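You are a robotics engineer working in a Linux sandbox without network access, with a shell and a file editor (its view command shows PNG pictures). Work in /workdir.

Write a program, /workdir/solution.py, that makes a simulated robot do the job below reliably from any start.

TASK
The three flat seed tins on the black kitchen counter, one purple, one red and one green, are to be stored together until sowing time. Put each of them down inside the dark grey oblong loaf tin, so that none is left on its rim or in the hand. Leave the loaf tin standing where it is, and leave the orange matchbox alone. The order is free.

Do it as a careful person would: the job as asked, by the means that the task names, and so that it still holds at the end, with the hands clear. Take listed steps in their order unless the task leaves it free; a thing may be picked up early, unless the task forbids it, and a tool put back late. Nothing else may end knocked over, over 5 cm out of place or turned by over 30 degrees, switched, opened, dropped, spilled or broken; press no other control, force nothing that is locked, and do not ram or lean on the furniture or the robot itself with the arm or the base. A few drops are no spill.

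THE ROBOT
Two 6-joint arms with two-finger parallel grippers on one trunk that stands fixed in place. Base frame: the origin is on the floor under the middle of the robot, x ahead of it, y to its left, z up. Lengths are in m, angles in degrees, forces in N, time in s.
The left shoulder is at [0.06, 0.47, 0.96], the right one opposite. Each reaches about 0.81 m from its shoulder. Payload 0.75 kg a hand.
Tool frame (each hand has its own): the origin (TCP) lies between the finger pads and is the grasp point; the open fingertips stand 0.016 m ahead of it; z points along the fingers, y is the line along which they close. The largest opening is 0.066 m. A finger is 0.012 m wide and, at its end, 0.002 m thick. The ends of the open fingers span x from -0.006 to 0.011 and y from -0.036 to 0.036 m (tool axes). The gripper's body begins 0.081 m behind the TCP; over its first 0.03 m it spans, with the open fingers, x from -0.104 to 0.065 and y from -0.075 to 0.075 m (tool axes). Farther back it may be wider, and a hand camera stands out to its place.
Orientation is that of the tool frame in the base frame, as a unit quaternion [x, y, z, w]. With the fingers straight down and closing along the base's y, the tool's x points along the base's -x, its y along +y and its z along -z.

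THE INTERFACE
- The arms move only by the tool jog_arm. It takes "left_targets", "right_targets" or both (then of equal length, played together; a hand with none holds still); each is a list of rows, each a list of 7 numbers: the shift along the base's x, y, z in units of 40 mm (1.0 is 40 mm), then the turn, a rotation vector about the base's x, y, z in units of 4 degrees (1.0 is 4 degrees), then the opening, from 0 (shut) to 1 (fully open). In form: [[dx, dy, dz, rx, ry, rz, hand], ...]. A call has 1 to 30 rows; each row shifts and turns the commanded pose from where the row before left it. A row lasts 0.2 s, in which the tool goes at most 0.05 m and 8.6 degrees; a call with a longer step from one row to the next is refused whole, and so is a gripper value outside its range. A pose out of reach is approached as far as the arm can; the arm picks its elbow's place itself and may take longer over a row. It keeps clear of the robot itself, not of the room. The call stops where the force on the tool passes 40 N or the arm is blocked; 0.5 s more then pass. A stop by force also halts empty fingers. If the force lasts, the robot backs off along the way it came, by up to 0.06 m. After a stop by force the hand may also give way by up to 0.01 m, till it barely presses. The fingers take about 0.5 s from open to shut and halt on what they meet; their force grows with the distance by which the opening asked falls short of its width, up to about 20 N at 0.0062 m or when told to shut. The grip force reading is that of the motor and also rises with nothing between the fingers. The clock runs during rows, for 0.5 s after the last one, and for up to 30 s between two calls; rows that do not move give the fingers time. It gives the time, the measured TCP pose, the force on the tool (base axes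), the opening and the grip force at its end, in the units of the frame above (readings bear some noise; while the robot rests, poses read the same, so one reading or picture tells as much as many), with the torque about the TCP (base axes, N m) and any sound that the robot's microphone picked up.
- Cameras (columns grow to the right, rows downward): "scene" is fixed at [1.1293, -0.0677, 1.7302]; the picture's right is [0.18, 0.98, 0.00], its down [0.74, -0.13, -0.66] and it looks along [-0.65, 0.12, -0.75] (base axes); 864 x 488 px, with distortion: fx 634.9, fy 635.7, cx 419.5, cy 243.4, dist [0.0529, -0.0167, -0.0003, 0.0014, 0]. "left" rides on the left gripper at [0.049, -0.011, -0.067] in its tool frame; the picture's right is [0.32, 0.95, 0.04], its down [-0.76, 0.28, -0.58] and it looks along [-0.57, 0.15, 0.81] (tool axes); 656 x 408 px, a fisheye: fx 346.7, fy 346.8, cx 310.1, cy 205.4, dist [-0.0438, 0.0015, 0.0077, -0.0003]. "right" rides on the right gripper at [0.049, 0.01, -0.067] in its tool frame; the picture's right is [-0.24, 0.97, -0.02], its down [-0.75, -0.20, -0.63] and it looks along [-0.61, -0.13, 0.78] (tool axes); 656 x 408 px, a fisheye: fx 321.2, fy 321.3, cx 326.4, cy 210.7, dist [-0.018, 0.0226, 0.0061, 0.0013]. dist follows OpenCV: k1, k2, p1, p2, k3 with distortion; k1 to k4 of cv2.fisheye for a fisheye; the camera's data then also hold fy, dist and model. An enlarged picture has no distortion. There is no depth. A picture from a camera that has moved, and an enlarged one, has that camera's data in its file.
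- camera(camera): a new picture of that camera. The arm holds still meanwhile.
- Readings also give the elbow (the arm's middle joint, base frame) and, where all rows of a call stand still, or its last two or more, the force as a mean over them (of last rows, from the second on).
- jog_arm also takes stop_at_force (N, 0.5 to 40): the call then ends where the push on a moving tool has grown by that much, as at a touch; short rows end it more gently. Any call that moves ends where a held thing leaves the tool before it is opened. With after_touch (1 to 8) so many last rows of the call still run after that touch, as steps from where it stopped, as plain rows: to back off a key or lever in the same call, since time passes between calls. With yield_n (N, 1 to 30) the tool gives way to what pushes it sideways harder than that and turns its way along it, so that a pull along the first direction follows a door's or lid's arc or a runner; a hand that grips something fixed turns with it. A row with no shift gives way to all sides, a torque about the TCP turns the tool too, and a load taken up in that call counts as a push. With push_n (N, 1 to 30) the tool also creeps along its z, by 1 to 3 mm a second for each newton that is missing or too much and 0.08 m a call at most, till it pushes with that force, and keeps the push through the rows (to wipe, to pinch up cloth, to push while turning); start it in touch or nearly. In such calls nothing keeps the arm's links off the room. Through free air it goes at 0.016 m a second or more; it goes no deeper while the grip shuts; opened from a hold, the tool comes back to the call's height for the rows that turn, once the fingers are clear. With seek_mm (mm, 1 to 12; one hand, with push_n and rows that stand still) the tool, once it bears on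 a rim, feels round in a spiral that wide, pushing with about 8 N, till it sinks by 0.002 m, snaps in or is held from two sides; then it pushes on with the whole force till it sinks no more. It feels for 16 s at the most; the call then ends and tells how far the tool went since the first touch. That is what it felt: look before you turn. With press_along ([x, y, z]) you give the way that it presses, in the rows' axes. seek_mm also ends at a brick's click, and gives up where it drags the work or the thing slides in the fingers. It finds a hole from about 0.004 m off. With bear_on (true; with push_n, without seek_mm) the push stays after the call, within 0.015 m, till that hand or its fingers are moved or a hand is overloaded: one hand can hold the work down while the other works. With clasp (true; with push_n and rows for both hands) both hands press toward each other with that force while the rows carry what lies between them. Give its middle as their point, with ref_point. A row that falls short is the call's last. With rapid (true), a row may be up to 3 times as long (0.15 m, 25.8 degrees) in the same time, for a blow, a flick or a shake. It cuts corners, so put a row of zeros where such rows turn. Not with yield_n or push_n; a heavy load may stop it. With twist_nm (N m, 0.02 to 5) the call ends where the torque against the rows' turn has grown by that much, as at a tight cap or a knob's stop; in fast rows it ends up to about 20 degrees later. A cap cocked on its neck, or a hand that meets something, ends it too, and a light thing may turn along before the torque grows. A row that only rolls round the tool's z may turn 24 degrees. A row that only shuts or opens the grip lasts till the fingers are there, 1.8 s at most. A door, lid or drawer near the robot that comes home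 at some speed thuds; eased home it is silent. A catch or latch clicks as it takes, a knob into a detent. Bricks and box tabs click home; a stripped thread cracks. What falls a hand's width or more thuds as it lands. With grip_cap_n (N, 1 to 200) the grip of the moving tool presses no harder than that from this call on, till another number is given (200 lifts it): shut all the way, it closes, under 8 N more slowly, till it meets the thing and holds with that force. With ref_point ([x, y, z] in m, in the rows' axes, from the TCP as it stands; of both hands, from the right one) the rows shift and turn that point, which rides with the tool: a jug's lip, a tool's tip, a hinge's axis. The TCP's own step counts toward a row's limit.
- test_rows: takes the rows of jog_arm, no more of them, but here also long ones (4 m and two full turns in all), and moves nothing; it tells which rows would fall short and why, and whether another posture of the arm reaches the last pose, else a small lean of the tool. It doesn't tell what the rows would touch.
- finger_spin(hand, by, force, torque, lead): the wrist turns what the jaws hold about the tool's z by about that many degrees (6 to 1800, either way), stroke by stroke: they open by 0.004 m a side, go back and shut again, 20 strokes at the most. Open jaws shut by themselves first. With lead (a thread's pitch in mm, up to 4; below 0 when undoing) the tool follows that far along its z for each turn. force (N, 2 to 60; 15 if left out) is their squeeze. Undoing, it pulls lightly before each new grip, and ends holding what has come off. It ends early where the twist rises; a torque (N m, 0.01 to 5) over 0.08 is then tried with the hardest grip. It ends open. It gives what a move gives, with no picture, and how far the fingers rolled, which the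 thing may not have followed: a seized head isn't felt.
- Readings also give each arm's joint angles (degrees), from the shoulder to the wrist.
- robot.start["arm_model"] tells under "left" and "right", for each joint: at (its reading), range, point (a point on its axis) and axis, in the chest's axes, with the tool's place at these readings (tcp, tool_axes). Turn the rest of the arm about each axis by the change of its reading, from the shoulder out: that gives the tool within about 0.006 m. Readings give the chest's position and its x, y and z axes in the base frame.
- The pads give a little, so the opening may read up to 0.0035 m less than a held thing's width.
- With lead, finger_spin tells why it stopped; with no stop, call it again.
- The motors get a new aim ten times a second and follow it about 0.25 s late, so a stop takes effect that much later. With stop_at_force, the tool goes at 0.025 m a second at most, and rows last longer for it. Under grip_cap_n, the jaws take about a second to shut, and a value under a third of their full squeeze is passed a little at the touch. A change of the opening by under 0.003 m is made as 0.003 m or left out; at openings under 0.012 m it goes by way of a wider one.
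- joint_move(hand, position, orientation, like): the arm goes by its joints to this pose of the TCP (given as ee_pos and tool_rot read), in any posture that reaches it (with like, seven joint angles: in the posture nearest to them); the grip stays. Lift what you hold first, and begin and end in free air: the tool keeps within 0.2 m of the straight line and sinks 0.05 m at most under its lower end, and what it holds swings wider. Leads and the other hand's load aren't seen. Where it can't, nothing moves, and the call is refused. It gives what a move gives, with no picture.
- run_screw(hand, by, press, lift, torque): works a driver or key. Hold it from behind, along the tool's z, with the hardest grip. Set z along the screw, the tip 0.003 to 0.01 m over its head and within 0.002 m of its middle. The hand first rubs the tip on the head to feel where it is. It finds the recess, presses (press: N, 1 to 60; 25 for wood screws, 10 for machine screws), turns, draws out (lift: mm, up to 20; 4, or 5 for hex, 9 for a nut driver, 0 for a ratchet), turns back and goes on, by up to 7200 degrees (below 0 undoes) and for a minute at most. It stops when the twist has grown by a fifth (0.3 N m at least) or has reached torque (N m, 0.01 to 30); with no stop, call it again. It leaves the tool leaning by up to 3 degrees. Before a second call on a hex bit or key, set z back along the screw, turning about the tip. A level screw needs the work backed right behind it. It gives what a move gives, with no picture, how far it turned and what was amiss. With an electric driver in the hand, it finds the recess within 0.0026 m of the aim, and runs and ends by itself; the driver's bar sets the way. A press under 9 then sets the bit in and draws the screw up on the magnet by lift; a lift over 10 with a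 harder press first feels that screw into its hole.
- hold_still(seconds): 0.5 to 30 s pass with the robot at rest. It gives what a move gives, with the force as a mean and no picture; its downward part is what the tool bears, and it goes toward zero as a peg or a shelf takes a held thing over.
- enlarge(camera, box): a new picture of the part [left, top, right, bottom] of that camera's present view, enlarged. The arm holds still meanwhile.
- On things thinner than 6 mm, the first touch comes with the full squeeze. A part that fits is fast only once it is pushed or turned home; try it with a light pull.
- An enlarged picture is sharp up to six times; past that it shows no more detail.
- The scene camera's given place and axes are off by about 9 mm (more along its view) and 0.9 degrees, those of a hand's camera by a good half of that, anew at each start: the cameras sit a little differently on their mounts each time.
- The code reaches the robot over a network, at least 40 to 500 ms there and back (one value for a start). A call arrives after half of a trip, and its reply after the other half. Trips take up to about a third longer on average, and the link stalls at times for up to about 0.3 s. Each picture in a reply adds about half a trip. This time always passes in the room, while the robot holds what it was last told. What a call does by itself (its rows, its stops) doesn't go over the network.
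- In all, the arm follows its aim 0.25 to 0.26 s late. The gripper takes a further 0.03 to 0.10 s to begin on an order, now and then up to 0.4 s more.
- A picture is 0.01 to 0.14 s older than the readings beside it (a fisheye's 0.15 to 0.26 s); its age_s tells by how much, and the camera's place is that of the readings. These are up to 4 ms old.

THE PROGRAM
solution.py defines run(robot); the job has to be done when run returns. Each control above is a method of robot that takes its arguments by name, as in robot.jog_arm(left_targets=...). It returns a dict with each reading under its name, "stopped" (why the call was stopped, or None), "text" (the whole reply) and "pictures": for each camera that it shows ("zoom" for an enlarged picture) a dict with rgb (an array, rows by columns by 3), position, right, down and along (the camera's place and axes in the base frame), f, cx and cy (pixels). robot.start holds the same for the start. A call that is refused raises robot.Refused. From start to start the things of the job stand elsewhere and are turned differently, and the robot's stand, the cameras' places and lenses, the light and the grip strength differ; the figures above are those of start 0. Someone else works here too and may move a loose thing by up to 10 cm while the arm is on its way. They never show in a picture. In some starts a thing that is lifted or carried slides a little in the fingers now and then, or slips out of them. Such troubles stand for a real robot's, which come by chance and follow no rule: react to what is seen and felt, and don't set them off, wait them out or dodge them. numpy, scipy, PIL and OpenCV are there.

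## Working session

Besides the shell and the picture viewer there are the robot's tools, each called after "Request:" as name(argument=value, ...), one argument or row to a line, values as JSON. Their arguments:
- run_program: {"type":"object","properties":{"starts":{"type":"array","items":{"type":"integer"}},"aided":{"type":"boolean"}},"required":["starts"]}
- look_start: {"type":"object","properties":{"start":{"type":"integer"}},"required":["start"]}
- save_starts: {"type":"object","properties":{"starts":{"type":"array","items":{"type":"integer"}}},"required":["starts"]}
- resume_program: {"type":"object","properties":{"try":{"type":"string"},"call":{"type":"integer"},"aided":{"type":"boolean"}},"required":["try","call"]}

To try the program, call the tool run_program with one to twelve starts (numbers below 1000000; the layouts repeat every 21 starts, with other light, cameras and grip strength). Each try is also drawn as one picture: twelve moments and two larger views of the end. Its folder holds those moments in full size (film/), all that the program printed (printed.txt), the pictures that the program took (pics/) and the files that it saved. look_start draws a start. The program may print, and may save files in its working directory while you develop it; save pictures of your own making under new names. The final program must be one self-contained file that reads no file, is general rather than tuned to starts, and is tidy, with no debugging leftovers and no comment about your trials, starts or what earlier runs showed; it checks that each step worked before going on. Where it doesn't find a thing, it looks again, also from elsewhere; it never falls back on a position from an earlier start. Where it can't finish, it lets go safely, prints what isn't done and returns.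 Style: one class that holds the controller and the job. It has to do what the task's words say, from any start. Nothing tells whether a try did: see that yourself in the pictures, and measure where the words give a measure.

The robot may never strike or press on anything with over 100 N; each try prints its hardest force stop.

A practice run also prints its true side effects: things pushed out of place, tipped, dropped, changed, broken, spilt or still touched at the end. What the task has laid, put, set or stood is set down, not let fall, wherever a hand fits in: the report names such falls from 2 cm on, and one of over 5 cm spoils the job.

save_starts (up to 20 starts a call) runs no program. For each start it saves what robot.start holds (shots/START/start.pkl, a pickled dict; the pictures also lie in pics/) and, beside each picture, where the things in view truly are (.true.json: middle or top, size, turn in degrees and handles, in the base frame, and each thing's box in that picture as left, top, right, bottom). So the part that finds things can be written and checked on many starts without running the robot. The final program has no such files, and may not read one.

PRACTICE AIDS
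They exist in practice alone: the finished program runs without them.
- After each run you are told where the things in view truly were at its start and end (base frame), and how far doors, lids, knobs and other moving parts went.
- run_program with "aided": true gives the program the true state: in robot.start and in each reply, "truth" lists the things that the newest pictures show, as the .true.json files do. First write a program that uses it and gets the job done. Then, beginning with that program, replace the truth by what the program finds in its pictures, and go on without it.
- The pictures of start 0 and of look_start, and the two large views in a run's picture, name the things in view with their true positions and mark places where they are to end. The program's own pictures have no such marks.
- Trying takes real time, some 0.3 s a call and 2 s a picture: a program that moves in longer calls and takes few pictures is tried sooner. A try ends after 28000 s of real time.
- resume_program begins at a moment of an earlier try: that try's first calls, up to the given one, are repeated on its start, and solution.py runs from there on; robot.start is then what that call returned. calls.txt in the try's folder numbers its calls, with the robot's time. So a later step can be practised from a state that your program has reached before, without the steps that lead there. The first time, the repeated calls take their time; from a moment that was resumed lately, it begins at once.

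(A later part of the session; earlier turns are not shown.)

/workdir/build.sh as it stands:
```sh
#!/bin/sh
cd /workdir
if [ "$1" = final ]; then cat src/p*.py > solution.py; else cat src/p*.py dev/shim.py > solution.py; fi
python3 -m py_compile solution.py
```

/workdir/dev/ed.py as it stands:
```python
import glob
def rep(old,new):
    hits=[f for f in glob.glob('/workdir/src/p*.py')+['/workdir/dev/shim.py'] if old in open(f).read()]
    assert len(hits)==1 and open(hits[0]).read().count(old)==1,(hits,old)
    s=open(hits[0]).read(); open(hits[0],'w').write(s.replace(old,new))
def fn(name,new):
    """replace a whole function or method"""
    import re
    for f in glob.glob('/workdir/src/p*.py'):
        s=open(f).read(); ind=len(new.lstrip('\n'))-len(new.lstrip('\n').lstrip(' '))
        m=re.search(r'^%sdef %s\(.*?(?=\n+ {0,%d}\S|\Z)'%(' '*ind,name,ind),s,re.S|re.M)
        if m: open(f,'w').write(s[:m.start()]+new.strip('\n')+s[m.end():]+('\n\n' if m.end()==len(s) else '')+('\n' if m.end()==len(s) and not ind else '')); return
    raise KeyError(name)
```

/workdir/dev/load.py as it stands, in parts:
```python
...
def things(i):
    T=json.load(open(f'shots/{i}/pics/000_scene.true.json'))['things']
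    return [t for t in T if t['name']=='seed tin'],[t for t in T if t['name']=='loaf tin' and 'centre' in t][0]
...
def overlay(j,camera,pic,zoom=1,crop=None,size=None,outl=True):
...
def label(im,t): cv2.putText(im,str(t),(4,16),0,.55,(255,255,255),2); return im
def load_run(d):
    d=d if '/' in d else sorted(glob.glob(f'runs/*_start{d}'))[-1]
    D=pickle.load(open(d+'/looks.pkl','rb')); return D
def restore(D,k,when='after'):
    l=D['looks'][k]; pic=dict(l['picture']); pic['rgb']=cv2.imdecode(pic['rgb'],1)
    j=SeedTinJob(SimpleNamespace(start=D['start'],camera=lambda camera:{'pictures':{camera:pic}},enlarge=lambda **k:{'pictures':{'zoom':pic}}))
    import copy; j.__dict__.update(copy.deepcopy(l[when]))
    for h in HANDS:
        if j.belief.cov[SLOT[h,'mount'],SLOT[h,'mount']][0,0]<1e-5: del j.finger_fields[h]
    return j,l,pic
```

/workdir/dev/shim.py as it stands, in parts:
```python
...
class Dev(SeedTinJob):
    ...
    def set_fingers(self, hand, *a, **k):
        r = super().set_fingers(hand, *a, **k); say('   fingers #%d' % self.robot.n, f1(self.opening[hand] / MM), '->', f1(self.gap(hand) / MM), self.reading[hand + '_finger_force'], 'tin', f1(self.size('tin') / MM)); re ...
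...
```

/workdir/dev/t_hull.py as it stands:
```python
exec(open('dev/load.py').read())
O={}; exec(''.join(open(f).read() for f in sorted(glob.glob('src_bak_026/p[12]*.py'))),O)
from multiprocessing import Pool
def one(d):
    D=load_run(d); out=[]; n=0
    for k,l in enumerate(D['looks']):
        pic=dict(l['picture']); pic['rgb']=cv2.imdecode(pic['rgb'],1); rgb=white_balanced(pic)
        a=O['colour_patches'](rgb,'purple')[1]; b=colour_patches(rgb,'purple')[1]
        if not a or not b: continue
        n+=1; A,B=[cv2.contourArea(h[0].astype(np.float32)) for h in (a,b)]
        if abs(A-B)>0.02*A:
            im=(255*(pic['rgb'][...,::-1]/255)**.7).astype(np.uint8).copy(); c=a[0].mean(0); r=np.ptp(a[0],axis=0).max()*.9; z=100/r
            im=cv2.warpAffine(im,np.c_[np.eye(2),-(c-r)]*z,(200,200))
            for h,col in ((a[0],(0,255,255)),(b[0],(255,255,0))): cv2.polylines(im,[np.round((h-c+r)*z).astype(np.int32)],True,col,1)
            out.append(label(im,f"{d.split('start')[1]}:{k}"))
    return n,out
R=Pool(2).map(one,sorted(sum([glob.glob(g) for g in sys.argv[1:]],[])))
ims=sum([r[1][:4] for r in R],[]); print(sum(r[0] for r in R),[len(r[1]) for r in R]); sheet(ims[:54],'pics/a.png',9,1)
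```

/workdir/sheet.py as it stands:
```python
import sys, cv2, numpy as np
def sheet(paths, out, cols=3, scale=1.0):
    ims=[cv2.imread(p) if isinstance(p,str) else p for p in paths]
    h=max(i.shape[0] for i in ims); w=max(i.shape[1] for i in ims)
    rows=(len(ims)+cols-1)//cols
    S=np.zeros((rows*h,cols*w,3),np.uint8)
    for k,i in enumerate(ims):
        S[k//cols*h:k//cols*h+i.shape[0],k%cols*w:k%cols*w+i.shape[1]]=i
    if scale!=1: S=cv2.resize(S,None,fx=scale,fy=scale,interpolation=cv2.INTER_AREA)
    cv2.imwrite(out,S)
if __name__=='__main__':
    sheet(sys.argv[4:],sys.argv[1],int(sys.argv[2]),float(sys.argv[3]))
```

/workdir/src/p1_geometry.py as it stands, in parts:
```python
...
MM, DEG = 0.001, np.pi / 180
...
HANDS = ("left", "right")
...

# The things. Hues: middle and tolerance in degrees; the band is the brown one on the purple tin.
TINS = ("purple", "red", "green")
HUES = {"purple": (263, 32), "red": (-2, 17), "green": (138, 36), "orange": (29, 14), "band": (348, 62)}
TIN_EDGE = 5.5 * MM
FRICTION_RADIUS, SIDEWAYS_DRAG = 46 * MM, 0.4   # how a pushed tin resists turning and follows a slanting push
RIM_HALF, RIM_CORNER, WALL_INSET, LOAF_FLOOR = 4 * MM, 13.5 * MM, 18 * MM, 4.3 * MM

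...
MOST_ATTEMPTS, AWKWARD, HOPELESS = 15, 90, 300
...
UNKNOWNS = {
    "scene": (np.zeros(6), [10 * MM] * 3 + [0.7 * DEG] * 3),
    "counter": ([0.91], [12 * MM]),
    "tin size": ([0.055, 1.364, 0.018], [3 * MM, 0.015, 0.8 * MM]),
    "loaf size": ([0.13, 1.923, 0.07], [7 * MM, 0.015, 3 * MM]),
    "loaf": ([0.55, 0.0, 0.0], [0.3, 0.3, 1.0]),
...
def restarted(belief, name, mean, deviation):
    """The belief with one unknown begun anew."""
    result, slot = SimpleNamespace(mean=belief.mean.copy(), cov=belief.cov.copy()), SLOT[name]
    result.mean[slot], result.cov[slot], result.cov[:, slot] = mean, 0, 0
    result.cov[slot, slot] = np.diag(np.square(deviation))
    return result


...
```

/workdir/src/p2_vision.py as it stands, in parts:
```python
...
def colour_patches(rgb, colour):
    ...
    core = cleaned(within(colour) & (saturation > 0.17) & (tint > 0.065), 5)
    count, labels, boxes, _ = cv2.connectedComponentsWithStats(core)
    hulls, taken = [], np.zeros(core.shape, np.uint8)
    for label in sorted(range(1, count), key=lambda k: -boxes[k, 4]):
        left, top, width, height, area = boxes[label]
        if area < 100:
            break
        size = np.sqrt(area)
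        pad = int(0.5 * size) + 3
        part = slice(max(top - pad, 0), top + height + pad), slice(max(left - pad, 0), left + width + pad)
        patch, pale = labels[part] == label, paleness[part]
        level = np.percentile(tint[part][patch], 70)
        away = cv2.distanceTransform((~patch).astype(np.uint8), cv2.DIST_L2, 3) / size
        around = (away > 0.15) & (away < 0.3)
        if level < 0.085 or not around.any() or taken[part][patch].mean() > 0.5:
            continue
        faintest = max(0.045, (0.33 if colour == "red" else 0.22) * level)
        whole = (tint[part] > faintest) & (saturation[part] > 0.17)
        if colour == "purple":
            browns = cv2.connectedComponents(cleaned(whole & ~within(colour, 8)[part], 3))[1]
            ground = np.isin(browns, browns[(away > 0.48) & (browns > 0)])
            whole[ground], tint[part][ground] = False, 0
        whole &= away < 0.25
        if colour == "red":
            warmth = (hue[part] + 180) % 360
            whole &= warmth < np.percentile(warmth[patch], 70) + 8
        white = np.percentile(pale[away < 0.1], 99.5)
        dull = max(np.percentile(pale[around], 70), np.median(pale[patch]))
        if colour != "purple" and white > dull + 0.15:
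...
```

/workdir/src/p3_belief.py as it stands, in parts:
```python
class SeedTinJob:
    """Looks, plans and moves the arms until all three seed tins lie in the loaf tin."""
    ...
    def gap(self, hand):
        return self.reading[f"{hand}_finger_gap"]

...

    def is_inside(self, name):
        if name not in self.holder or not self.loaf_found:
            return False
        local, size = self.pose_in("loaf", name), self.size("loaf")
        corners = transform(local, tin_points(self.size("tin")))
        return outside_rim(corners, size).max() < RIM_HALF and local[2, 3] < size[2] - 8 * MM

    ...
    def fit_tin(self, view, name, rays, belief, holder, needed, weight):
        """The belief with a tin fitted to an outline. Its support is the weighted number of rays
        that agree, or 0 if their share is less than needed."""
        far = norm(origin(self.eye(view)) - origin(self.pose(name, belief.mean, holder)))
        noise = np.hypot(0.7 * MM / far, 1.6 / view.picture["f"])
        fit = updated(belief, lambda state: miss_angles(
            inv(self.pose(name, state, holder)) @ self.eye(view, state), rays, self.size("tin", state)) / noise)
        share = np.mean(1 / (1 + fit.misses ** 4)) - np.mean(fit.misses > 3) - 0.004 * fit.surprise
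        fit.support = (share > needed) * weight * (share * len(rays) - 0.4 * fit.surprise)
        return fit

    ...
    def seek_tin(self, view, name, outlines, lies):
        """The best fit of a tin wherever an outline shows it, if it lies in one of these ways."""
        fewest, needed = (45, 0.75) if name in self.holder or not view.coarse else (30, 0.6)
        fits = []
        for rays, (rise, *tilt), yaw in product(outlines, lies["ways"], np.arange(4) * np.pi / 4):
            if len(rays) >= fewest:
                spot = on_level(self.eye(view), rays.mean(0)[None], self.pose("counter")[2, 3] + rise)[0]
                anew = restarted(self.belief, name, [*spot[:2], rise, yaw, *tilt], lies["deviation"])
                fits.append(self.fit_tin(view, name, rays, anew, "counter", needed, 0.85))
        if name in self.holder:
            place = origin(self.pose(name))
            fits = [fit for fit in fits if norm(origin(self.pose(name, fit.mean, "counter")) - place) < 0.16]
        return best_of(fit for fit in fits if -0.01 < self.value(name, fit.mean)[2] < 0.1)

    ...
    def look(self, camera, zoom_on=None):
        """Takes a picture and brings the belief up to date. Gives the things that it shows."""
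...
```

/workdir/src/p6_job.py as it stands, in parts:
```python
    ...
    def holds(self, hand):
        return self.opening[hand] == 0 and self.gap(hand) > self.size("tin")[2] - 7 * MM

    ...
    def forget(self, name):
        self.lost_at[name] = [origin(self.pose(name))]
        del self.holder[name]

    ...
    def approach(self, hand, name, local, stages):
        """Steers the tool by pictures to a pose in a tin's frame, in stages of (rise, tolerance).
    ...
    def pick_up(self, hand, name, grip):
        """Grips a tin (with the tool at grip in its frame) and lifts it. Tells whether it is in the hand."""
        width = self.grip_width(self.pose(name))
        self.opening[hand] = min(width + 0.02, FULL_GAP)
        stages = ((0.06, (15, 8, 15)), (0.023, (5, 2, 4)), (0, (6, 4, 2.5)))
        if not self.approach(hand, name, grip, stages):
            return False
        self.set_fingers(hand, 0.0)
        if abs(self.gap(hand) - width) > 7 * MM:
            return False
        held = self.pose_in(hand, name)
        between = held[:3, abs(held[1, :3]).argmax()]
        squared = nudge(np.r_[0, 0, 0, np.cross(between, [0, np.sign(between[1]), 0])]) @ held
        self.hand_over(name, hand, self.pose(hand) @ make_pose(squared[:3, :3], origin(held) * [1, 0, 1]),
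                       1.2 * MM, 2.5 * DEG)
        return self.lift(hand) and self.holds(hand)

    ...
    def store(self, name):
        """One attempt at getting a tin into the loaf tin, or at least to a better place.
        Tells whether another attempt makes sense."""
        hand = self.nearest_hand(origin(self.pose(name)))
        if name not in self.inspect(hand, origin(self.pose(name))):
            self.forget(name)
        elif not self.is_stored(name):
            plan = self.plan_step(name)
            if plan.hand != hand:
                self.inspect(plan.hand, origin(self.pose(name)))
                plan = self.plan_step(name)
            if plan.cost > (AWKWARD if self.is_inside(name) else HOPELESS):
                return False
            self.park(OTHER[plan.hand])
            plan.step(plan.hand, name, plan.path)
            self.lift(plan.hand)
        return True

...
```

```bash
cd /workdir && python3 - <<'E'
exec(open('/workdir/dev/ed.py').read())
rep('''# The things. Hues: middle and tolerance in degrees; the band is the brown one on the purple tin.
TINS = ("purple", "red", "green")
HUES = {"purple": (263, 32), "red": (-2, 17), "green": (138, 36), "orange": (29, 14), "band": (348, 62)}
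''','''# The things. Hues: middle and tolerance in degrees; the band is the brown one on the purple tin.
# Patches that are less vivid than their thing (in saturation) are stains or reflections.
TINS = ("purple", "red", "green")
HUES = {"purple": (263, 32), "red": (-2, 17), "green": (138, 36), "orange": (29, 14), "band": (348, 62)}
VIVID = {"purple": 0.24, "red": 0.46, "green": 0.23, "orange": 0.24}
''')
rep('''        if level < 0.085 or not around.any() or taken[part][patch].mean() > 0.5:
            continue''','''        faint = level < 0.085 or np.percentile(saturation[part][patch], 90) < VIVID[colour]
        if faint or not around.any() or taken[part][patch].mean() > 0.5:
            continue''')
rep('(share * len(rays) - 0.4 * fit.surprise)','(share ** 2 * len(rays) - 0.4 * fit.surprise)')
rep('''Its support is the weighted number of rays
        that agree, or 0 if their share is less than needed.''','''Its support grows with the number and the share
        of the rays that agree; it is 0 if that share is less than needed.''')
rep('''        fewest, needed = (45, 0.75) if name in self.holder or not view.coarse else (30, 0.6)
''','''        fewest, needed = (45, 0.75) if name in self.holder or not view.coarse else (30, 0.6)
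        if view.camera in HANDS and self.holder.get(name) != "loaf":
            fewest = 36
''')
rep('''        if not self.approach(hand, name, grip, stages):
            return False
        self.set_fingers(hand, 0.0)
        if abs(self.gap(hand) - width) > 7 * MM:
            return False
''','''        if self.approach(hand, name, grip, stages):
            self.set_fingers(hand, 0.0)
        if not self.holds(hand) or abs(self.gap(hand) - width) > 7 * MM:
            self.distrust(hand)
            return False
''')
rep('''    def is_inside(self, name):''','''    def distrust(self, hand):
        """Forgets what was learnt of an arm's errors, in case a misread picture has spoilt it."""
        for part in ("zeros", "gains", "base", "tool", "play"):
            self.belief = restarted(self.belief, (hand, part), *UNKNOWNS[hand, part])

    def is_inside(self, name):''')
rep('''            if plan.cost > (AWKWARD if self.is_inside(name) else HOPELESS):
                return False
''','''            if plan.cost > AWKWARD and self.is_inside(name):
                return False
            if plan.cost > HOPELESS:
                self.forget(name)
                return False
''')
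E
(OMP_NUM_THREADS=1 python3 dev/t_see.py 'runs/019*' 'runs/021*' > /tmp/a.txt 2>&1 &  OMP_NUM_THREADS=1 python3 dev/t_see.py 'runs/026*' > /tmp/b.txt 2>&1; wait); cat /tmp/a.txt /tmp/b.txt | sed 's/np.float64//g' | grep -v start70 | cut -c1-150; grep start70 /tmp/b.txt | wc -l
```

```text
019_start42 33 left purple loaf old False ((0.3), 0, 0) new False ((0.3), 0, 0)
019_start42 33 left red loaf old False ((1.0), 1, 0) new False ((1.0), 1, 0)
019_start42 33 left green counter old True ((1.1), 0, 0) new True ((7.7), 0, 0)
019_start46 41 right purple loaf old True ((7.0), 1, 0) new True ((6.9), 1, 0)
019_start46 41 right red loaf old True ((4.6), 1, 0) new True ((4.9), 1, 0)
019_start46 41 right green loaf old False ((2.1), 1, 0) new False ((2.1), 1, 0)
019_start48 2 right red counter old True ((137.2), 51, 0) new False ((0.9), 0, 0)
019_start48 6 scene red counter old True ((1.0), 0, 0) new False ((197.8), 50, 1)
019_start51 23 right green counter old True ((1.7), 0, 0) new True ((2.1), 0, 0)
019_start57 23 left red loaf old True ((3.2), 0, 0) new True ((5.0), 1, 0)
019_start57 32 scene green left old True ((4.4), 5, 6) new False ((4.4), 5, 6)
019_start57 33 left purple loaf old True ((1.7), 1, 0) new True ((1.5), 1, 0)
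019_start59 22 scene purple right old True ((0.3), 21, 22) new False ((0.3), 21, 22)
019_start59 23 right green loaf old True ((5.2), 1, 0) new True ((5.2), 4, 0)
019_start59 25 right purple loaf old True ((7.3), 5, 0) new True ((7.3), 5, 0)
019_start59 25 right green loaf old False ((5.2), 1, 0) new False ((5.2), 1, 0)
019_start60 12 scene purple counter old True ((3.7), 0, 0) new True ((4.4), 0, 0)
019_start60 12 scene green loaf old True ((1.6), 0, 0) new True ((3.7), 13, 0)
019_start60 24 scene green loaf old True ((0.7), 2, 0) new True ((5.0), 4, 0)
019_start60 35 right purple loaf old True ((1.5), 2, 0) new False ((1.5), 1, 0)
019_start61 31 left green left old True ((1.9), 10, 10) new True ((2.7), 11, 10)
019_start75 10 right purple loaf old True ((5.9), 1, 0) new False ((5.1), 0, 0)
019_start75 29 left purple loaf old True ((3.0), 1, 0) new True ((4.0), 2, 0)
019_start75 29 left green left old True ((3.8), 11, 10) new True ((4.2), 10, 10)
019_start75 40 scene red right old True ((4.7), 12, 11) new False ((4.7), 12, 11)
021_start51 39 scene red loaf old True ((6.0), 12, 0) new True ((3.7), 0, 0)
021_start51 41 scene green loaf old True ((0.9), 1, 0) new True ((3.7), 7, 0)
021_start63 11 right green counter old True ((1.5), 0, 0) new True ((2.6), 0, 0)
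021_start63 17 right purple loaf old True ((1.2), 2, 0) new True ((6.7), 5, 0)
021_start64 51 scene purple None old True ((8.3), 0, 0) new False None
021_start64 51 scene red None old True ((10.9), 0, 0) new False None
021_start64 51 scene green None old True ((15.5), 0, 0) new False None
021_start64 67 scene green loaf old False ((11.2), 1, 0) new False ((10.8), 1, 0)
021_start64 74 scene purple right old True ((920.9), 1, 0) new False ((14.9), 1, 0)
021_start64 74 scene green loaf old False ((11.6), 1, 0) new False ((11.6), 1, 0)
021_start64 77 scene green loaf old True ((9.7), 19, 0) new False ((12.2), 1, 0)
021_start64 78 right purple right old True ((12.9), 10, 10) new True ((16.1), 10, 10)
021_start64 78 right green loaf old True ((13.0), 4, 0) new True ((12.6), 3, 0)
021_start64 83 scene purple loaf old True ((20.2), 13, 0) new False ((11.9), 0, 0)
021_start64 90 scene purple loaf old False ((10.0), 1, 0) new True ((10.0), 1, 0)
021_start64 90 scene green loaf old False ((11.0), 1, 0) new False ((11.0), 1, 0)
021_start64 95 scene purple loaf old False ((98.3), 1, 0) new False ((15.8), 1, 0)
021_start64 95 scene green loaf old False ((11.4), 1, 0) new False ((83.0), 1, 0)
021_start64 99 scene purple loaf old True ((13.5), 5, 0) new False ((10.0), 1, 0)
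021_start64 99 scene green loaf old True ((12.7), 4, 0) new False ((11.3), 1, 0)
021_start64 102 right purple loaf old False ((11.4), 4, 0) new False ((11.2), 4, 0)
021_start64 102 right green loaf old True ((13.5), 1, 0) new True ((13.1), 1, 0)
021_start65 9 scene purple counter old False ((50.8), 10, 0) new True ((3.4), 0, 0)
021_start65 11 scene purple counter old False ((51.3), 10, 0) new True ((3.4), 0, 0)
021_start65 13 scene purple counter old False ((51.7), 10, 0) new True ((3.0), 0, 0)
021_start65 15 scene purple counter old True ((44.5), 7, 0) new True ((4.5), 0, 0)
021_start65 15 scene red counter old True ((2.4), 0, 0) new True ((2.3), 0, 0)
021_start65 16 right purple counter old False ((44.6), 7, 0) new True ((3.5), 0, 0)
021_start65 17 scene purple None old False None new True ((4.7), 0, 0)
021_start65 18 scene purple None old False None new True ((4.6), 0, 0)
021_start66 40 left purple loaf old True ((3.2), 8, 0) new True ((2.8), 8, 0)
021_start66 40 left red loaf old True ((0.8), 1, 0) new True ((1.0), 1, 0)
021_start66 40 left green loaf old True ((4.5), 5, 0) new True ((5.1), 5, 0)
021_start68 45 left purple loaf old False ((0.7), 2, 180) new True ((0.7), 2, 180)
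021_start68 45 left green loaf old True ((3.4), 11, 0) new True ((2.4), 2, 0)
869 looks 290.03496209900004
026_start64 36 right purple loaf old True ((1.1), 0, 0) new False ((1.1), 0, 0)
026_start71 33 right purple loaf old True ((6.1), 2, 0) new True ((4.2), 5, 0)
026_start76 30 right purple None old False None new True ((7.6), 84, 78)
026_start76 35 right purple None old False None new True ((43.2), 82, 78)
026_start76 36 right purple None old False None new True ((37.5), 86, 0)
026_start76 45 right purple None old False None new True ((17.1), 89, 90)
026_start77 14 scene green loaf old True ((4.4), 7, 0) new True ((1.6), 4, 0)
026_start78 19 scene red None old True ((485.8), 0, 0) new True ((8.8), 0, 0)
026_start78 28 left purple loaf old True ((6.0), 4, 0) new True ((2.4), 7, 0)
026_start78 29 scene purple loaf old True ((1.6), 7, 0) new True ((3.6), 2, 0)
026_start78 34 right red counter old True ((519.2), 31, 0) new True ((515.5), 30, 0)
026_start79 23 right purple loaf old True ((0.8), 0, 0) new True ((14.4), 11, 0)
026_start79 24 right purple loaf old True ((1.3), 0, 0) new False ((1.5), 0, 0)
026_start82 23 right purple loaf old True ((2.7), 14, 0) new True ((0.7), 4, 0)
026_start82 24 right purple loaf old True ((3.1), 15, 0) new True ((5.4), 13, 0)
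026_start82 25 right purple loaf old True ((6.1), 12, 0) new False ((3.2), 15, 0)
026_start82 34 scene purple loaf old True ((1.7), 2, 0) new True ((4.5), 3, 0)
602 looks 246.389799261
13
```

```bash
cd /workdir && cat > dev/re_look.py <<'E'
exec(open('dev/load.py').read())
ims=[]
f0=SeedTinJob.fit_tin
def ft(self,view,name,rays,belief,holder,needed,weight):
    r=f0(self,view,name,rays,belief,holder,needed,weight)
    if weight!=0.85 or r.support>0: print(f'{name[0]}/{len(rays)}/{r.support:.0f}/{r.surprise:.0f}/w{weight}',end=' ')
    return r
SeedTinJob.fit_tin=ft
for a in sys.argv[1:]:
    run_,ks=a.split(':'); D=load_run('runs/'+run_ if '_' in run_ else run_)
    for k in ks.split(','):
        j,l,pic=restore(D,int(k),'before'); print('\n',run_,k,end=' '); seen=j.look(l['camera'],l['zoom_on']); z=(2,'loaf',(656,408)) if l['camera']=='scene' and l['zoom_on'] is None else (.76,) if l['camera']=='scene' else ()
        ims.append(label(overlay(j,l['camera'],pic,*z),f"{run_}:{k} {''.join(s[0] for s in sorted(seen))}"))
sheet(ims,'pics/a.png',3 if len(ims)!=4 else 2,.9)
E
python3 dev/re_look.py 019_start42:33 79:23,24 021_start63:17 026_start64:36 70:1
```

```text
 019_start42 33 g/59/45/11/w1.0 g/33/20/2/w1.0 g/59/46/2/w0.85 g/59/46/2/w0.85 
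 79 23 r/66/63/0/w1.0 r/64/61/0/w1.0 r/66/44/0/w0.7 r/64/43/0/w0.7 p/31/0/0/w1.0 p/31/7/8/w0.7 
 79 24 r/52/0/0/w1.0 r/59/45/0/w1.0 r/52/0/1/w0.8 r/59/36/0/w0.8 
 021_start63 17 r/54/53/2/w1.0 r/54/52/2/w1.0 r/54/43/0/w0.8 r/54/43/0/w0.8 p/35/18/2/w1.0 p/33/19/1/w1.0 p/35/22/2/w0.7 p/33/21/2/w0.7 
 026_start64 36 g/84/74/1/w1.0 g/67/66/1/w1.0 g/84/52/0/w0.7 g/67/47/0/w0.7 
 70 1 p/71/66/1/w1.0 p/37/34/0/w1.0 
```

View /workdir/pics/a.png

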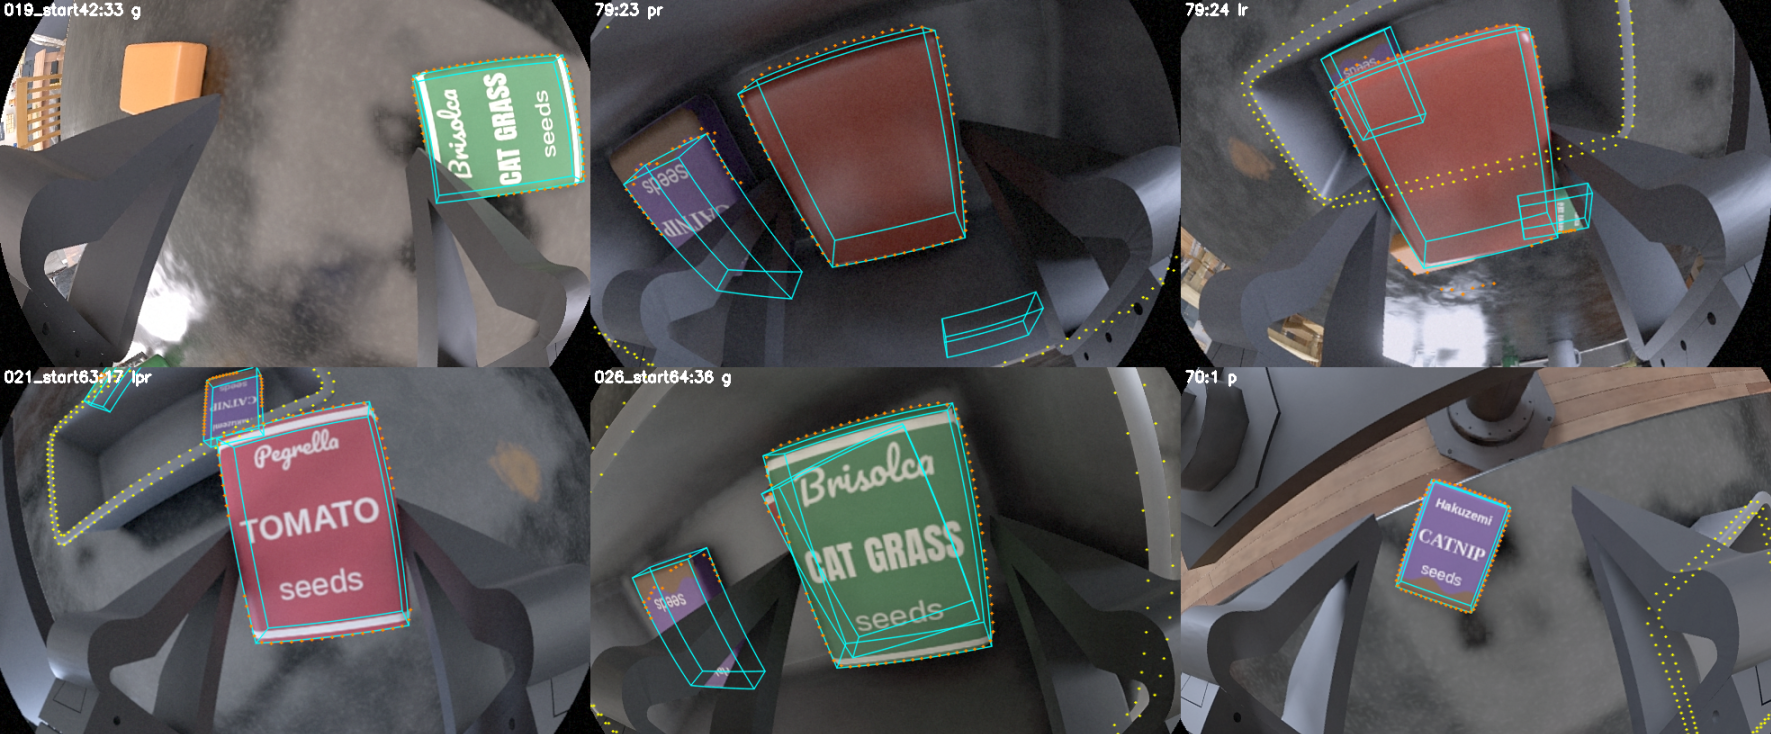

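```bash
cd /workdir && python3 - <<'E'
exec(open('/workdir/dev/ed.py').read())
rep('browns[(away > 0.48) & (browns > 0)]','browns[(away > 0.88) & (browns > 0)]')
rep('pad = int(0.5 * size) + 3','pad = int(0.9 * size) + 3')
rep('''np.mean(fit.misses > 3) - 0.004 * fit.surprise
        fit.support = (share > needed) * weight * (share ** 2 * len(rays) - 0.4 * fit.surprise)''','''np.mean(fit.misses > 3)
        enough = share > needed + 0.004 * fit.surprise
        fit.support = enough * weight * (share ** 2 * len(rays) - 0.6 * fit.surprise)''')
E
python3 dev/re_look.py 019_start42:33 79:23 026_start64:36 70:1,2,3; OMP_NUM_THREADS=1 python3 dev/t_hull.py 'runs/026*'
```

```text
 019_start42 33 g/59/48/11/w1.0 g/33/20/2/w1.0 g/59/47/2/w0.85 g/59/47/2/w0.85 
 79 23 r/66/63/0/w1.0 r/64/61/0/w1.0 r/66/44/0/w0.7 r/64/43/0/w0.7 p/37/0/0/w1.0 p/30/29/0/w1.0 p/37/18/3/w0.7 p/30/21/0/w0.7 
 026_start64 36 g/84/74/1/w1.0 g/67/66/1/w1.0 g/84/52/0/w0.7 g/67/47/0/w0.7 p/22/0/0/w1.0 p/27/26/0/w1.0 p/22/14/1/w0.7 p/27/18/0/w0.7 
 70 1 p/71/66/1/w1.0 p/37/35/0/w1.0 
 70 2 p/60/0/0/w1.0 p/34/26/0/w1.0 
 70 3 p/58/0/5/w1.0 p/32/16/4/w1.0 437 [0, 0, 18, 3, 0, 9, 0, 8, 1, 3]
```

View /workdir/pics/a.png

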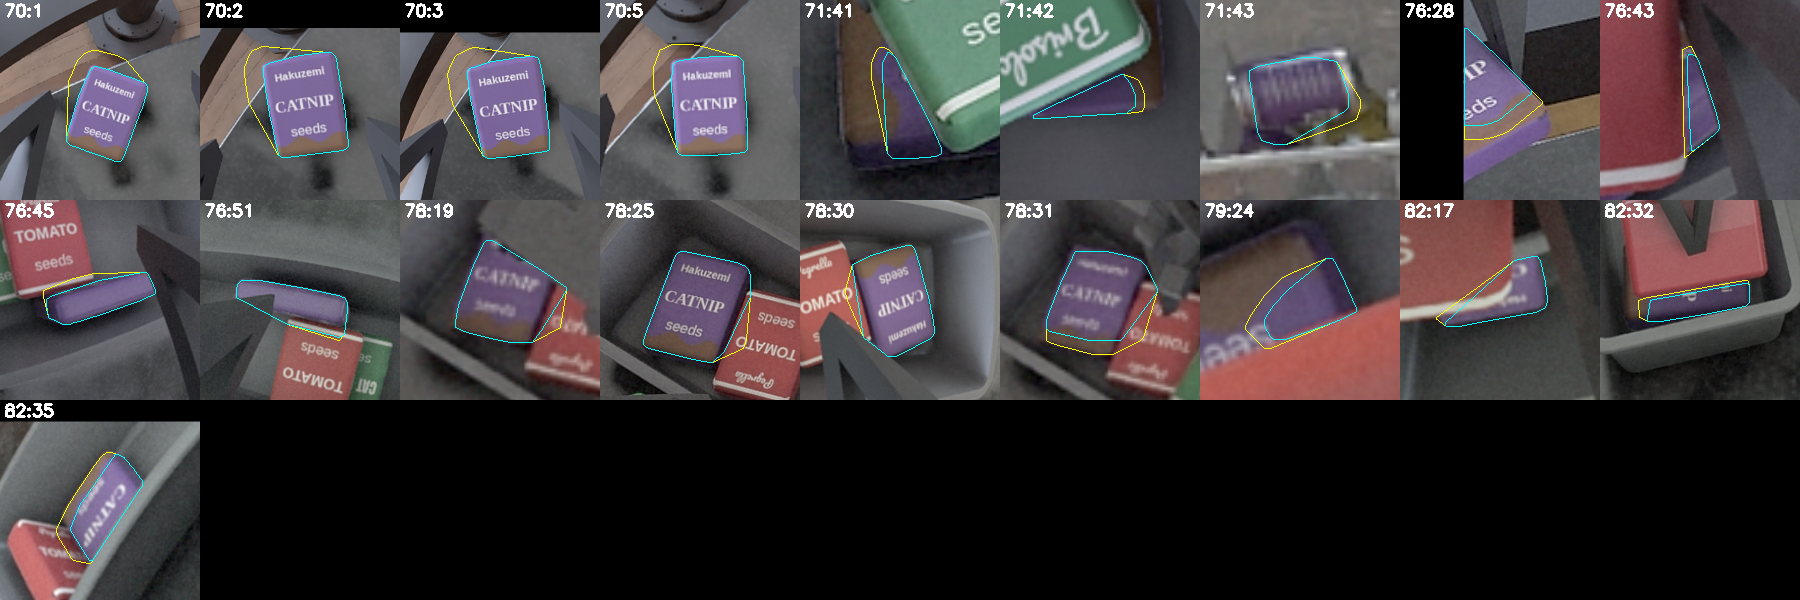

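```bash
cd /workdir && ./build.sh && grep -c "drop" solution.py && grep -n "class " solution.py
```

```text
4
528:class SeedTinJob:
1444:class Tap:
1455:class Dev(SeedTinJob):
```

Request:
run_program(
  starts=[70,72,74,80,81,83,84,85,86,87,88,89],
  aided=true,
)

```text
start 70: the program ran to its end; ended at 192 s after 112 calls; force stops 0; side effects: none; picture: runs/027_start70/film.png
truly, at the start (base frame, m): seed tin middle [0.311, -0.259, 0.928], turned 43.0 degrees; loaf tin top [0.487, -0.096, 0.923], turned -171.0 degrees; seed tin middle [0.54, -0.281, 0.928], turned 142.0 degrees; seed tin middle [0.435, 0.127, 0.928], turned -135.0 degrees; loaf tin middle [0.487, -0.096, 0.955], turned -171.0 degrees
truly, at the end (base frame, m): seed tin middle [0.542, -0.084, 0.932], turned -180.0 degrees; loaf tin top [0.487, -0.096, 0.923], turned -171.0 degrees; seed tin middle [0.435, -0.1, 0.932], turned 8.0 degrees; seed tin middle [0.445, -0.104, 0.949], turned -163.0 degrees
truly, parts that move: peninsula second drawer slides from 0 (shut) to 410 (open) mm: 68.7 at the start, 68.7 to 68.7 on the way, 68.7 at the end
Done: all three seed tins lie inside the loaf tin.
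P ok R ok G ok | calls 112 looks 37 clock 192.3 cpu 25

start 72: the program ran to its end; ended at 187 s after 107 calls; force stops 0; side effects: seed tin was let fall 2 cm into its place; picture: runs/027_start72/film.png
truly, at the start (base frame, m): seed tin middle [0.474, -0.179, 0.922], turned -175.0 degrees; loaf tin top [0.624, -0.021, 0.917], turned 175.0 degrees; seed tin middle [0.58, -0.18, 0.922], turned 17.0 degrees; seed tin middle [0.57, 0.129, 0.922], turned -51.0 degrees; loaf tin middle [0.624, -0.021, 0.947], turned 175.0 degrees
truly, at the end (base frame, m): seed tin middle [0.608, -0.017, 0.926], turned 163.0 degrees; loaf tin top [0.625, -0.018, 0.917], turned 173.0 degrees; seed tin middle [0.602, -0.018, 0.944], turned -19.0 degrees; seed tin middle [0.58, -0.009, 0.961], turned -123.0 degrees
truly, parts that move: peninsula second drawer slides from 0 (shut) to 410 (open) mm: 0 at the start, 0 to 0 on the way, 0 at the end
Done: all three seed tins lie inside the loaf tin.
P ok R ok G ok | calls 107 looks 37 clock 186.3 cpu 24

start 74: the program ran to its end; ended at 255 s after 129 calls; force stops 9, the hardest at 40 N; side effects: none; picture: runs/027_start74/film.png
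truly, at the start (base frame, m): seed tin middle [0.538, -0.188, 0.928], turned -74.0 degrees; loaf tin top [0.557, 0.083, 0.922], turned -170.0 degrees; seed tin middle [0.567, -0.069, 0.928], turned 177.0 degrees; seed tin middle [0.521, 0.197, 0.928], turned -92.0 degrees; loaf tin middle [0.557, 0.083, 0.951], turned -170.0 degrees
truly, at the end (base frame, m): seed tin middle [0.566, 0.08, 0.931], turned 17.0 degrees; loaf tin top [0.558, 0.081, 0.922], turned -169.0 degrees; seed tin middle [0.501, 0.076, 0.949], turned 133.0 degrees; seed tin middle [0.51, 0.064, 0.931], turned -168.0 degrees
Done: all three seed tins lie inside the loaf tin.
G ok P ok refound purple 22 @23 refound purple 28 @24 R ok stop(force) stop(force) stop(force) stop(force) stop(force) stop(force) stop(force) stop(force) stop(force) | calls 129 looks 37 clock 254.5 cpu 24

start 80: the program ran to its end; ended at 352 s after 140 calls; force stops 0; side effects: none; picture: runs/027_start80/film.png
truly, at the start (base frame, m): seed tin middle [0.424, -0.182, 0.928], turned 49.0 degrees; loaf tin top [0.512, 0.059, 0.923], turned 177.0 degrees; seed tin middle [0.544, -0.066, 0.928], turned 69.0 degrees; seed tin middle [0.48, 0.206, 0.928], turned -86.0 degrees; loaf tin middle [0.512, 0.059, 0.952], turned 177.0 degrees
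truly, at the end (base frame, m): seed tin middle [0.462, 0.061, 0.95], turned 170.0 degrees; loaf tin top [0.511, 0.06, 0.923], turned 176.0 degrees; seed tin middle [0.45, 0.061, 0.968], turned 143.0 degrees; seed tin middle [0.459, 0.066, 0.932], turned 178.0 degrees
Done: all three seed tins lie inside the loaf tin.
G ok P ok R slide R ok | calls 140 looks 46 clock 350.6 cpu 55

start 81: the program ran to its end; ended at 220 s after 121 calls; force stops 6, the hardest at 40 N; side effects: none; picture: runs/027_start81/film.png
truly, at the start (base frame, m): seed tin middle [0.434, -0.124, 0.924], turned -50.0 degrees; loaf tin top [0.602, 0.013, 0.919], turned 177.0 degrees; seed tin middle [0.591, -0.156, 0.924], turned -28.0 degrees; seed tin middle [0.499, 0.155, 0.924], turned -177.0 degrees; loaf tin middle [0.602, 0.013, 0.949], turned 177.0 degrees
truly, at the end (base frame, m): seed tin middle [0.566, 0.01, 0.944], turned -19.0 degrees; loaf tin top [0.602, 0.012, 0.919], turned 177.0 degrees; seed tin middle [0.546, 0.015, 0.961], turned -47.0 degrees; seed tin middle [0.57, 0.016, 0.928], turned -167.0 degrees
Done: all three seed tins lie inside the loaf tin.
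G ok stop(force) stop(force) stop(force) stop(force) stop(force) P stop(force) ok R ok | calls 121 looks 37 clock 219.1 cpu 25

start 83: the program ran to its end; ended at 174 s after 103 calls; force stops 0; side effects: none; picture: runs/027_start83/film.png
truly, at the start (base frame, m): seed tin middle [0.412, -0.388, 0.917], turned 28.0 degrees; loaf tin top [0.544, -0.241, 0.911], turned 174.0 degrees; seed tin middle [0.635, -0.393, 0.917], turned 124.0 degrees; seed tin middle [0.559, -0.094, 0.917], turned 15.0 degrees; loaf tin middle [0.544, -0.241, 0.943], turned 174.0 degrees
truly, at the end (base frame, m): seed tin middle [0.591, -0.245, 0.921], turned 172.0 degrees; loaf tin top [0.544, -0.241, 0.911], turned 174.0 degrees; seed tin middle [0.499, -0.236, 0.921], turned -6.0 degrees; seed tin middle [0.502, -0.232, 0.94], turned -8.0 degrees
truly, parts that move: peninsula second drawer slides from 0 (shut) to 410 (open) mm: 0 at the start, 0 to 0 on the way, 0 at the end
Done: all three seed tins lie inside the loaf tin.
P ok R ok G ok | calls 103 looks 37 clock 173.4 cpu 24

start 84: the program ran to its end; ended at 297 s after 158 calls; force stops 0; side effects: none; picture: runs/027_start84/film.png
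truly, at the start (base frame, m): seed tin middle [0.451, -0.245, 0.915], turned 68.0 degrees; loaf tin top [0.619, -0.074, 0.911], turned 168.0 degrees; seed tin middle [0.66, -0.239, 0.915], turned -21.0 degrees; seed tin middle [0.575, 0.087, 0.915], turned -63.0 degrees; loaf tin middle [0.619, -0.074, 0.944], turned 168.0 degrees
truly, at the end (base frame, m): seed tin middle [0.656, -0.08, 0.92], turned 154.0 degrees; loaf tin top [0.618, -0.074, 0.911], turned 168.0 degrees; seed tin middle [0.567, -0.057, 0.92], turned -13.0 degrees; seed tin middle [0.564, -0.059, 0.937], turned -14.0 degrees
truly, parts that move: peninsula second drawer slides from 0 (shut) to 410 (open) mm: 0 at the start, 0 to 0 on the way, 0 at the end
The red tin slipped from the fingers.
Done: all three seed tins lie inside the loaf tin.
P ok R stop(stopped in row 10 (right hand): the held thing left the tool; the commanded pose is now th) NOPICK SEARCH red R ok G slide G ok | calls 158 looks 50 clock 296.9 cpu 44

start 85: the program ran to its end; ended at 180 s after 106 calls; force stops 0; side effects: none; picture: runs/027_start85/film.png
truly, at the start (base frame, m): seed tin middle [0.478, -0.467, 0.928], turned -36.0 degrees; loaf tin top [0.548, -0.286, 0.924], turned 174.0 degrees; seed tin middle [0.591, -0.438, 0.928], turned -166.0 degrees; seed tin middle [0.558, -0.139, 0.928], turned -85.0 degrees; loaf tin middle [0.548, -0.286, 0.957], turned 174.0 degrees
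truly, at the end (base frame, m): seed tin middle [0.596, -0.292, 0.933], turned -14.0 degrees; loaf tin top [0.548, -0.286, 0.924], turned 174.0 degrees; seed tin middle [0.486, -0.278, 0.933], turned -6.0 degrees; seed tin middle [0.48, -0.274, 0.95], turned 13.0 degrees
truly, parts that move: peninsula second drawer slides from 0 (shut) to 410 (open) mm: 30.7 at the start, 30.7 to 30.7 on the way, 30.7 at the end
Done: all three seed tins lie inside the loaf tin.
P ok R ok G ok | calls 106 looks 37 clock 180.0 cpu 26

start 86: the program ran to its end; ended at 164 s after 103 calls; force stops 0; side effects: none; picture: runs/027_start86/film.png
truly, at the start (base frame, m): seed tin middle [0.361, -0.132, 0.923], turned 48.0 degrees; loaf tin top [0.463, 0.005, 0.919], turned -174.0 degrees; seed tin middle [0.526, -0.106, 0.923], turned -170.0 degrees; seed tin middle [0.376, 0.125, 0.923], turned 3.0 degrees; loaf tin middle [0.463, 0.005, 0.95], turned -174.0 degrees; matchbox middle [0.596, 0.17, 0.928], turned 96.0 degrees
truly, at the end (base frame, m): seed tin middle [0.417, -0.001, 0.927], turned 5.0 degrees; loaf tin top [0.464, 0.005, 0.919], turned -174.0 degrees; seed tin middle [0.41, 0.005, 0.945], turned -168.0 degrees; seed tin middle [0.516, 0.007, 0.927], turned 9.0 degrees
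truly, parts that move: peninsula second drawer slides from 0 (shut) to 410 (open) mm: 0 at the start, 0 to 0 on the way, 0 at the end
Done: all three seed tins lie inside the loaf tin.
G ok P ok R ok | calls 103 looks 37 clock 163.9 cpu 24

start 87: the program ran to its end; ended at 255 s after 158 calls; force stops 7, the hardest at 40 N; side effects: none; picture: runs/027_start87/film.png
truly, at the start (base frame, m): seed tin middle [0.517, -0.314, 0.911], turned 103.0 degrees; loaf tin top [0.577, -0.063, 0.906], turned -177.0 degrees; seed tin middle [0.632, -0.205, 0.911], turned 138.0 degrees; seed tin middle [0.55, 0.083, 0.911], turned -160.0 degrees; loaf tin middle [0.577, -0.063, 0.937], turned -177.0 degrees; mug middle [0.652, 0.449, 0.945], turned 142.0 degrees
truly, at the end (base frame, m): seed tin middle [0.644, -0.06, 0.915], turned 167.0 degrees; loaf tin top [0.577, -0.063, 0.906], turned -177.0 degrees; seed tin middle [0.524, -0.061, 0.915], turned -176.0 degrees; seed tin middle [0.543, -0.064, 0.933], turned -159.0 degrees
truly, parts that move: peninsula top drawer slides from 0 (shut) to 410 (open) mm: 79 at the start, 79 to 79 on the way, 79 at the end
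The purple tin slipped from the fingers.
The green tin slipped from the fingers.
Done: all three seed tins lie inside the loaf tin.
P stop(stopped in row 9 (right hand): the held thing left the tool; the commanded pose is now the) NOPICK P ok stop(force) stop(force) stop(force) stop(force) R ok G stop(stopped in row 10 (left hand): the held thing left the tool; the commanded pose is now the) NOPICK G ok stop(force) stop(force) stop(force) | calls 158 looks 47 clock 254.3 cpu 33

start 88: the program ran to its end; ended at 288 s after 143 calls; force stops 1, the hardest at 40 N; side effects: none; picture: runs/027_start88/film.png
truly, at the start (base frame, m): seed tin middle [0.398, -0.108, 0.914], turned -179.0 degrees; loaf tin top [0.598, 0.005, 0.909], turned 177.0 degrees; seed tin middle [0.618, -0.105, 0.914], turned -97.0 degrees; seed tin middle [0.486, 0.177, 0.914], turned 77.0 degrees; loaf tin middle [0.598, 0.005, 0.941], turned 177.0 degrees
truly, at the end (base frame, m): seed tin middle [0.615, 0.01, 0.919], turned -170.0 degrees; loaf tin top [0.598, 0.012, 0.909], turned 175.0 degrees; seed tin middle [0.519, 0.021, 0.932], turned -6.0 degrees; seed tin middle [0.562, 0.014, 0.929], turned 6.0 degrees
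Done: all three seed tins lie inside the loaf tin.
P ok G ok R slide R ok stop(force) SEARCH red | calls 143 looks 45 clock 287.6 cpu 47

start 89: the program ran to its end; ended at 229 s after 121 calls; force stops 0; side effects: none; picture: runs/027_start89/film.png
truly, at the start (base frame, m): seed tin middle [0.435, -0.168, 0.926], turned 158.0 degrees; loaf tin top [0.568, -0.029, 0.92], turned -178.0 degrees; seed tin middle [0.61, -0.156, 0.926], turned -141.0 degrees; seed tin middle [0.509, 0.106, 0.926], turned 141.0 degrees; loaf tin middle [0.568, -0.029, 0.949], turned -178.0 degrees; peninsula top drawer middle [0.541, -0.198, 0.79], slid to 0.0743 (shut 0.0, open 0.41)
truly, at the end (base frame, m): seed tin middle [0.617, -0.029, 0.929], turned 169.0 degrees; loaf tin top [0.568, -0.029, 0.92], turned -178.0 degrees; seed tin middle [0.511, -0.026, 0.929], turned -177.0 degrees; seed tin middle [0.511, -0.044, 0.949], turned -178.0 degrees
truly, parts that move: peninsula top drawer slides from 0 (shut) to 410 (open) mm: 74.3 at the start, 74.3 to 74.3 on the way, 74.3 at the end
Done: all three seed tins lie inside the loaf tin.
P ok R slide R ok G ok | calls 121 looks 40 clock 228.2 cpu 41
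```

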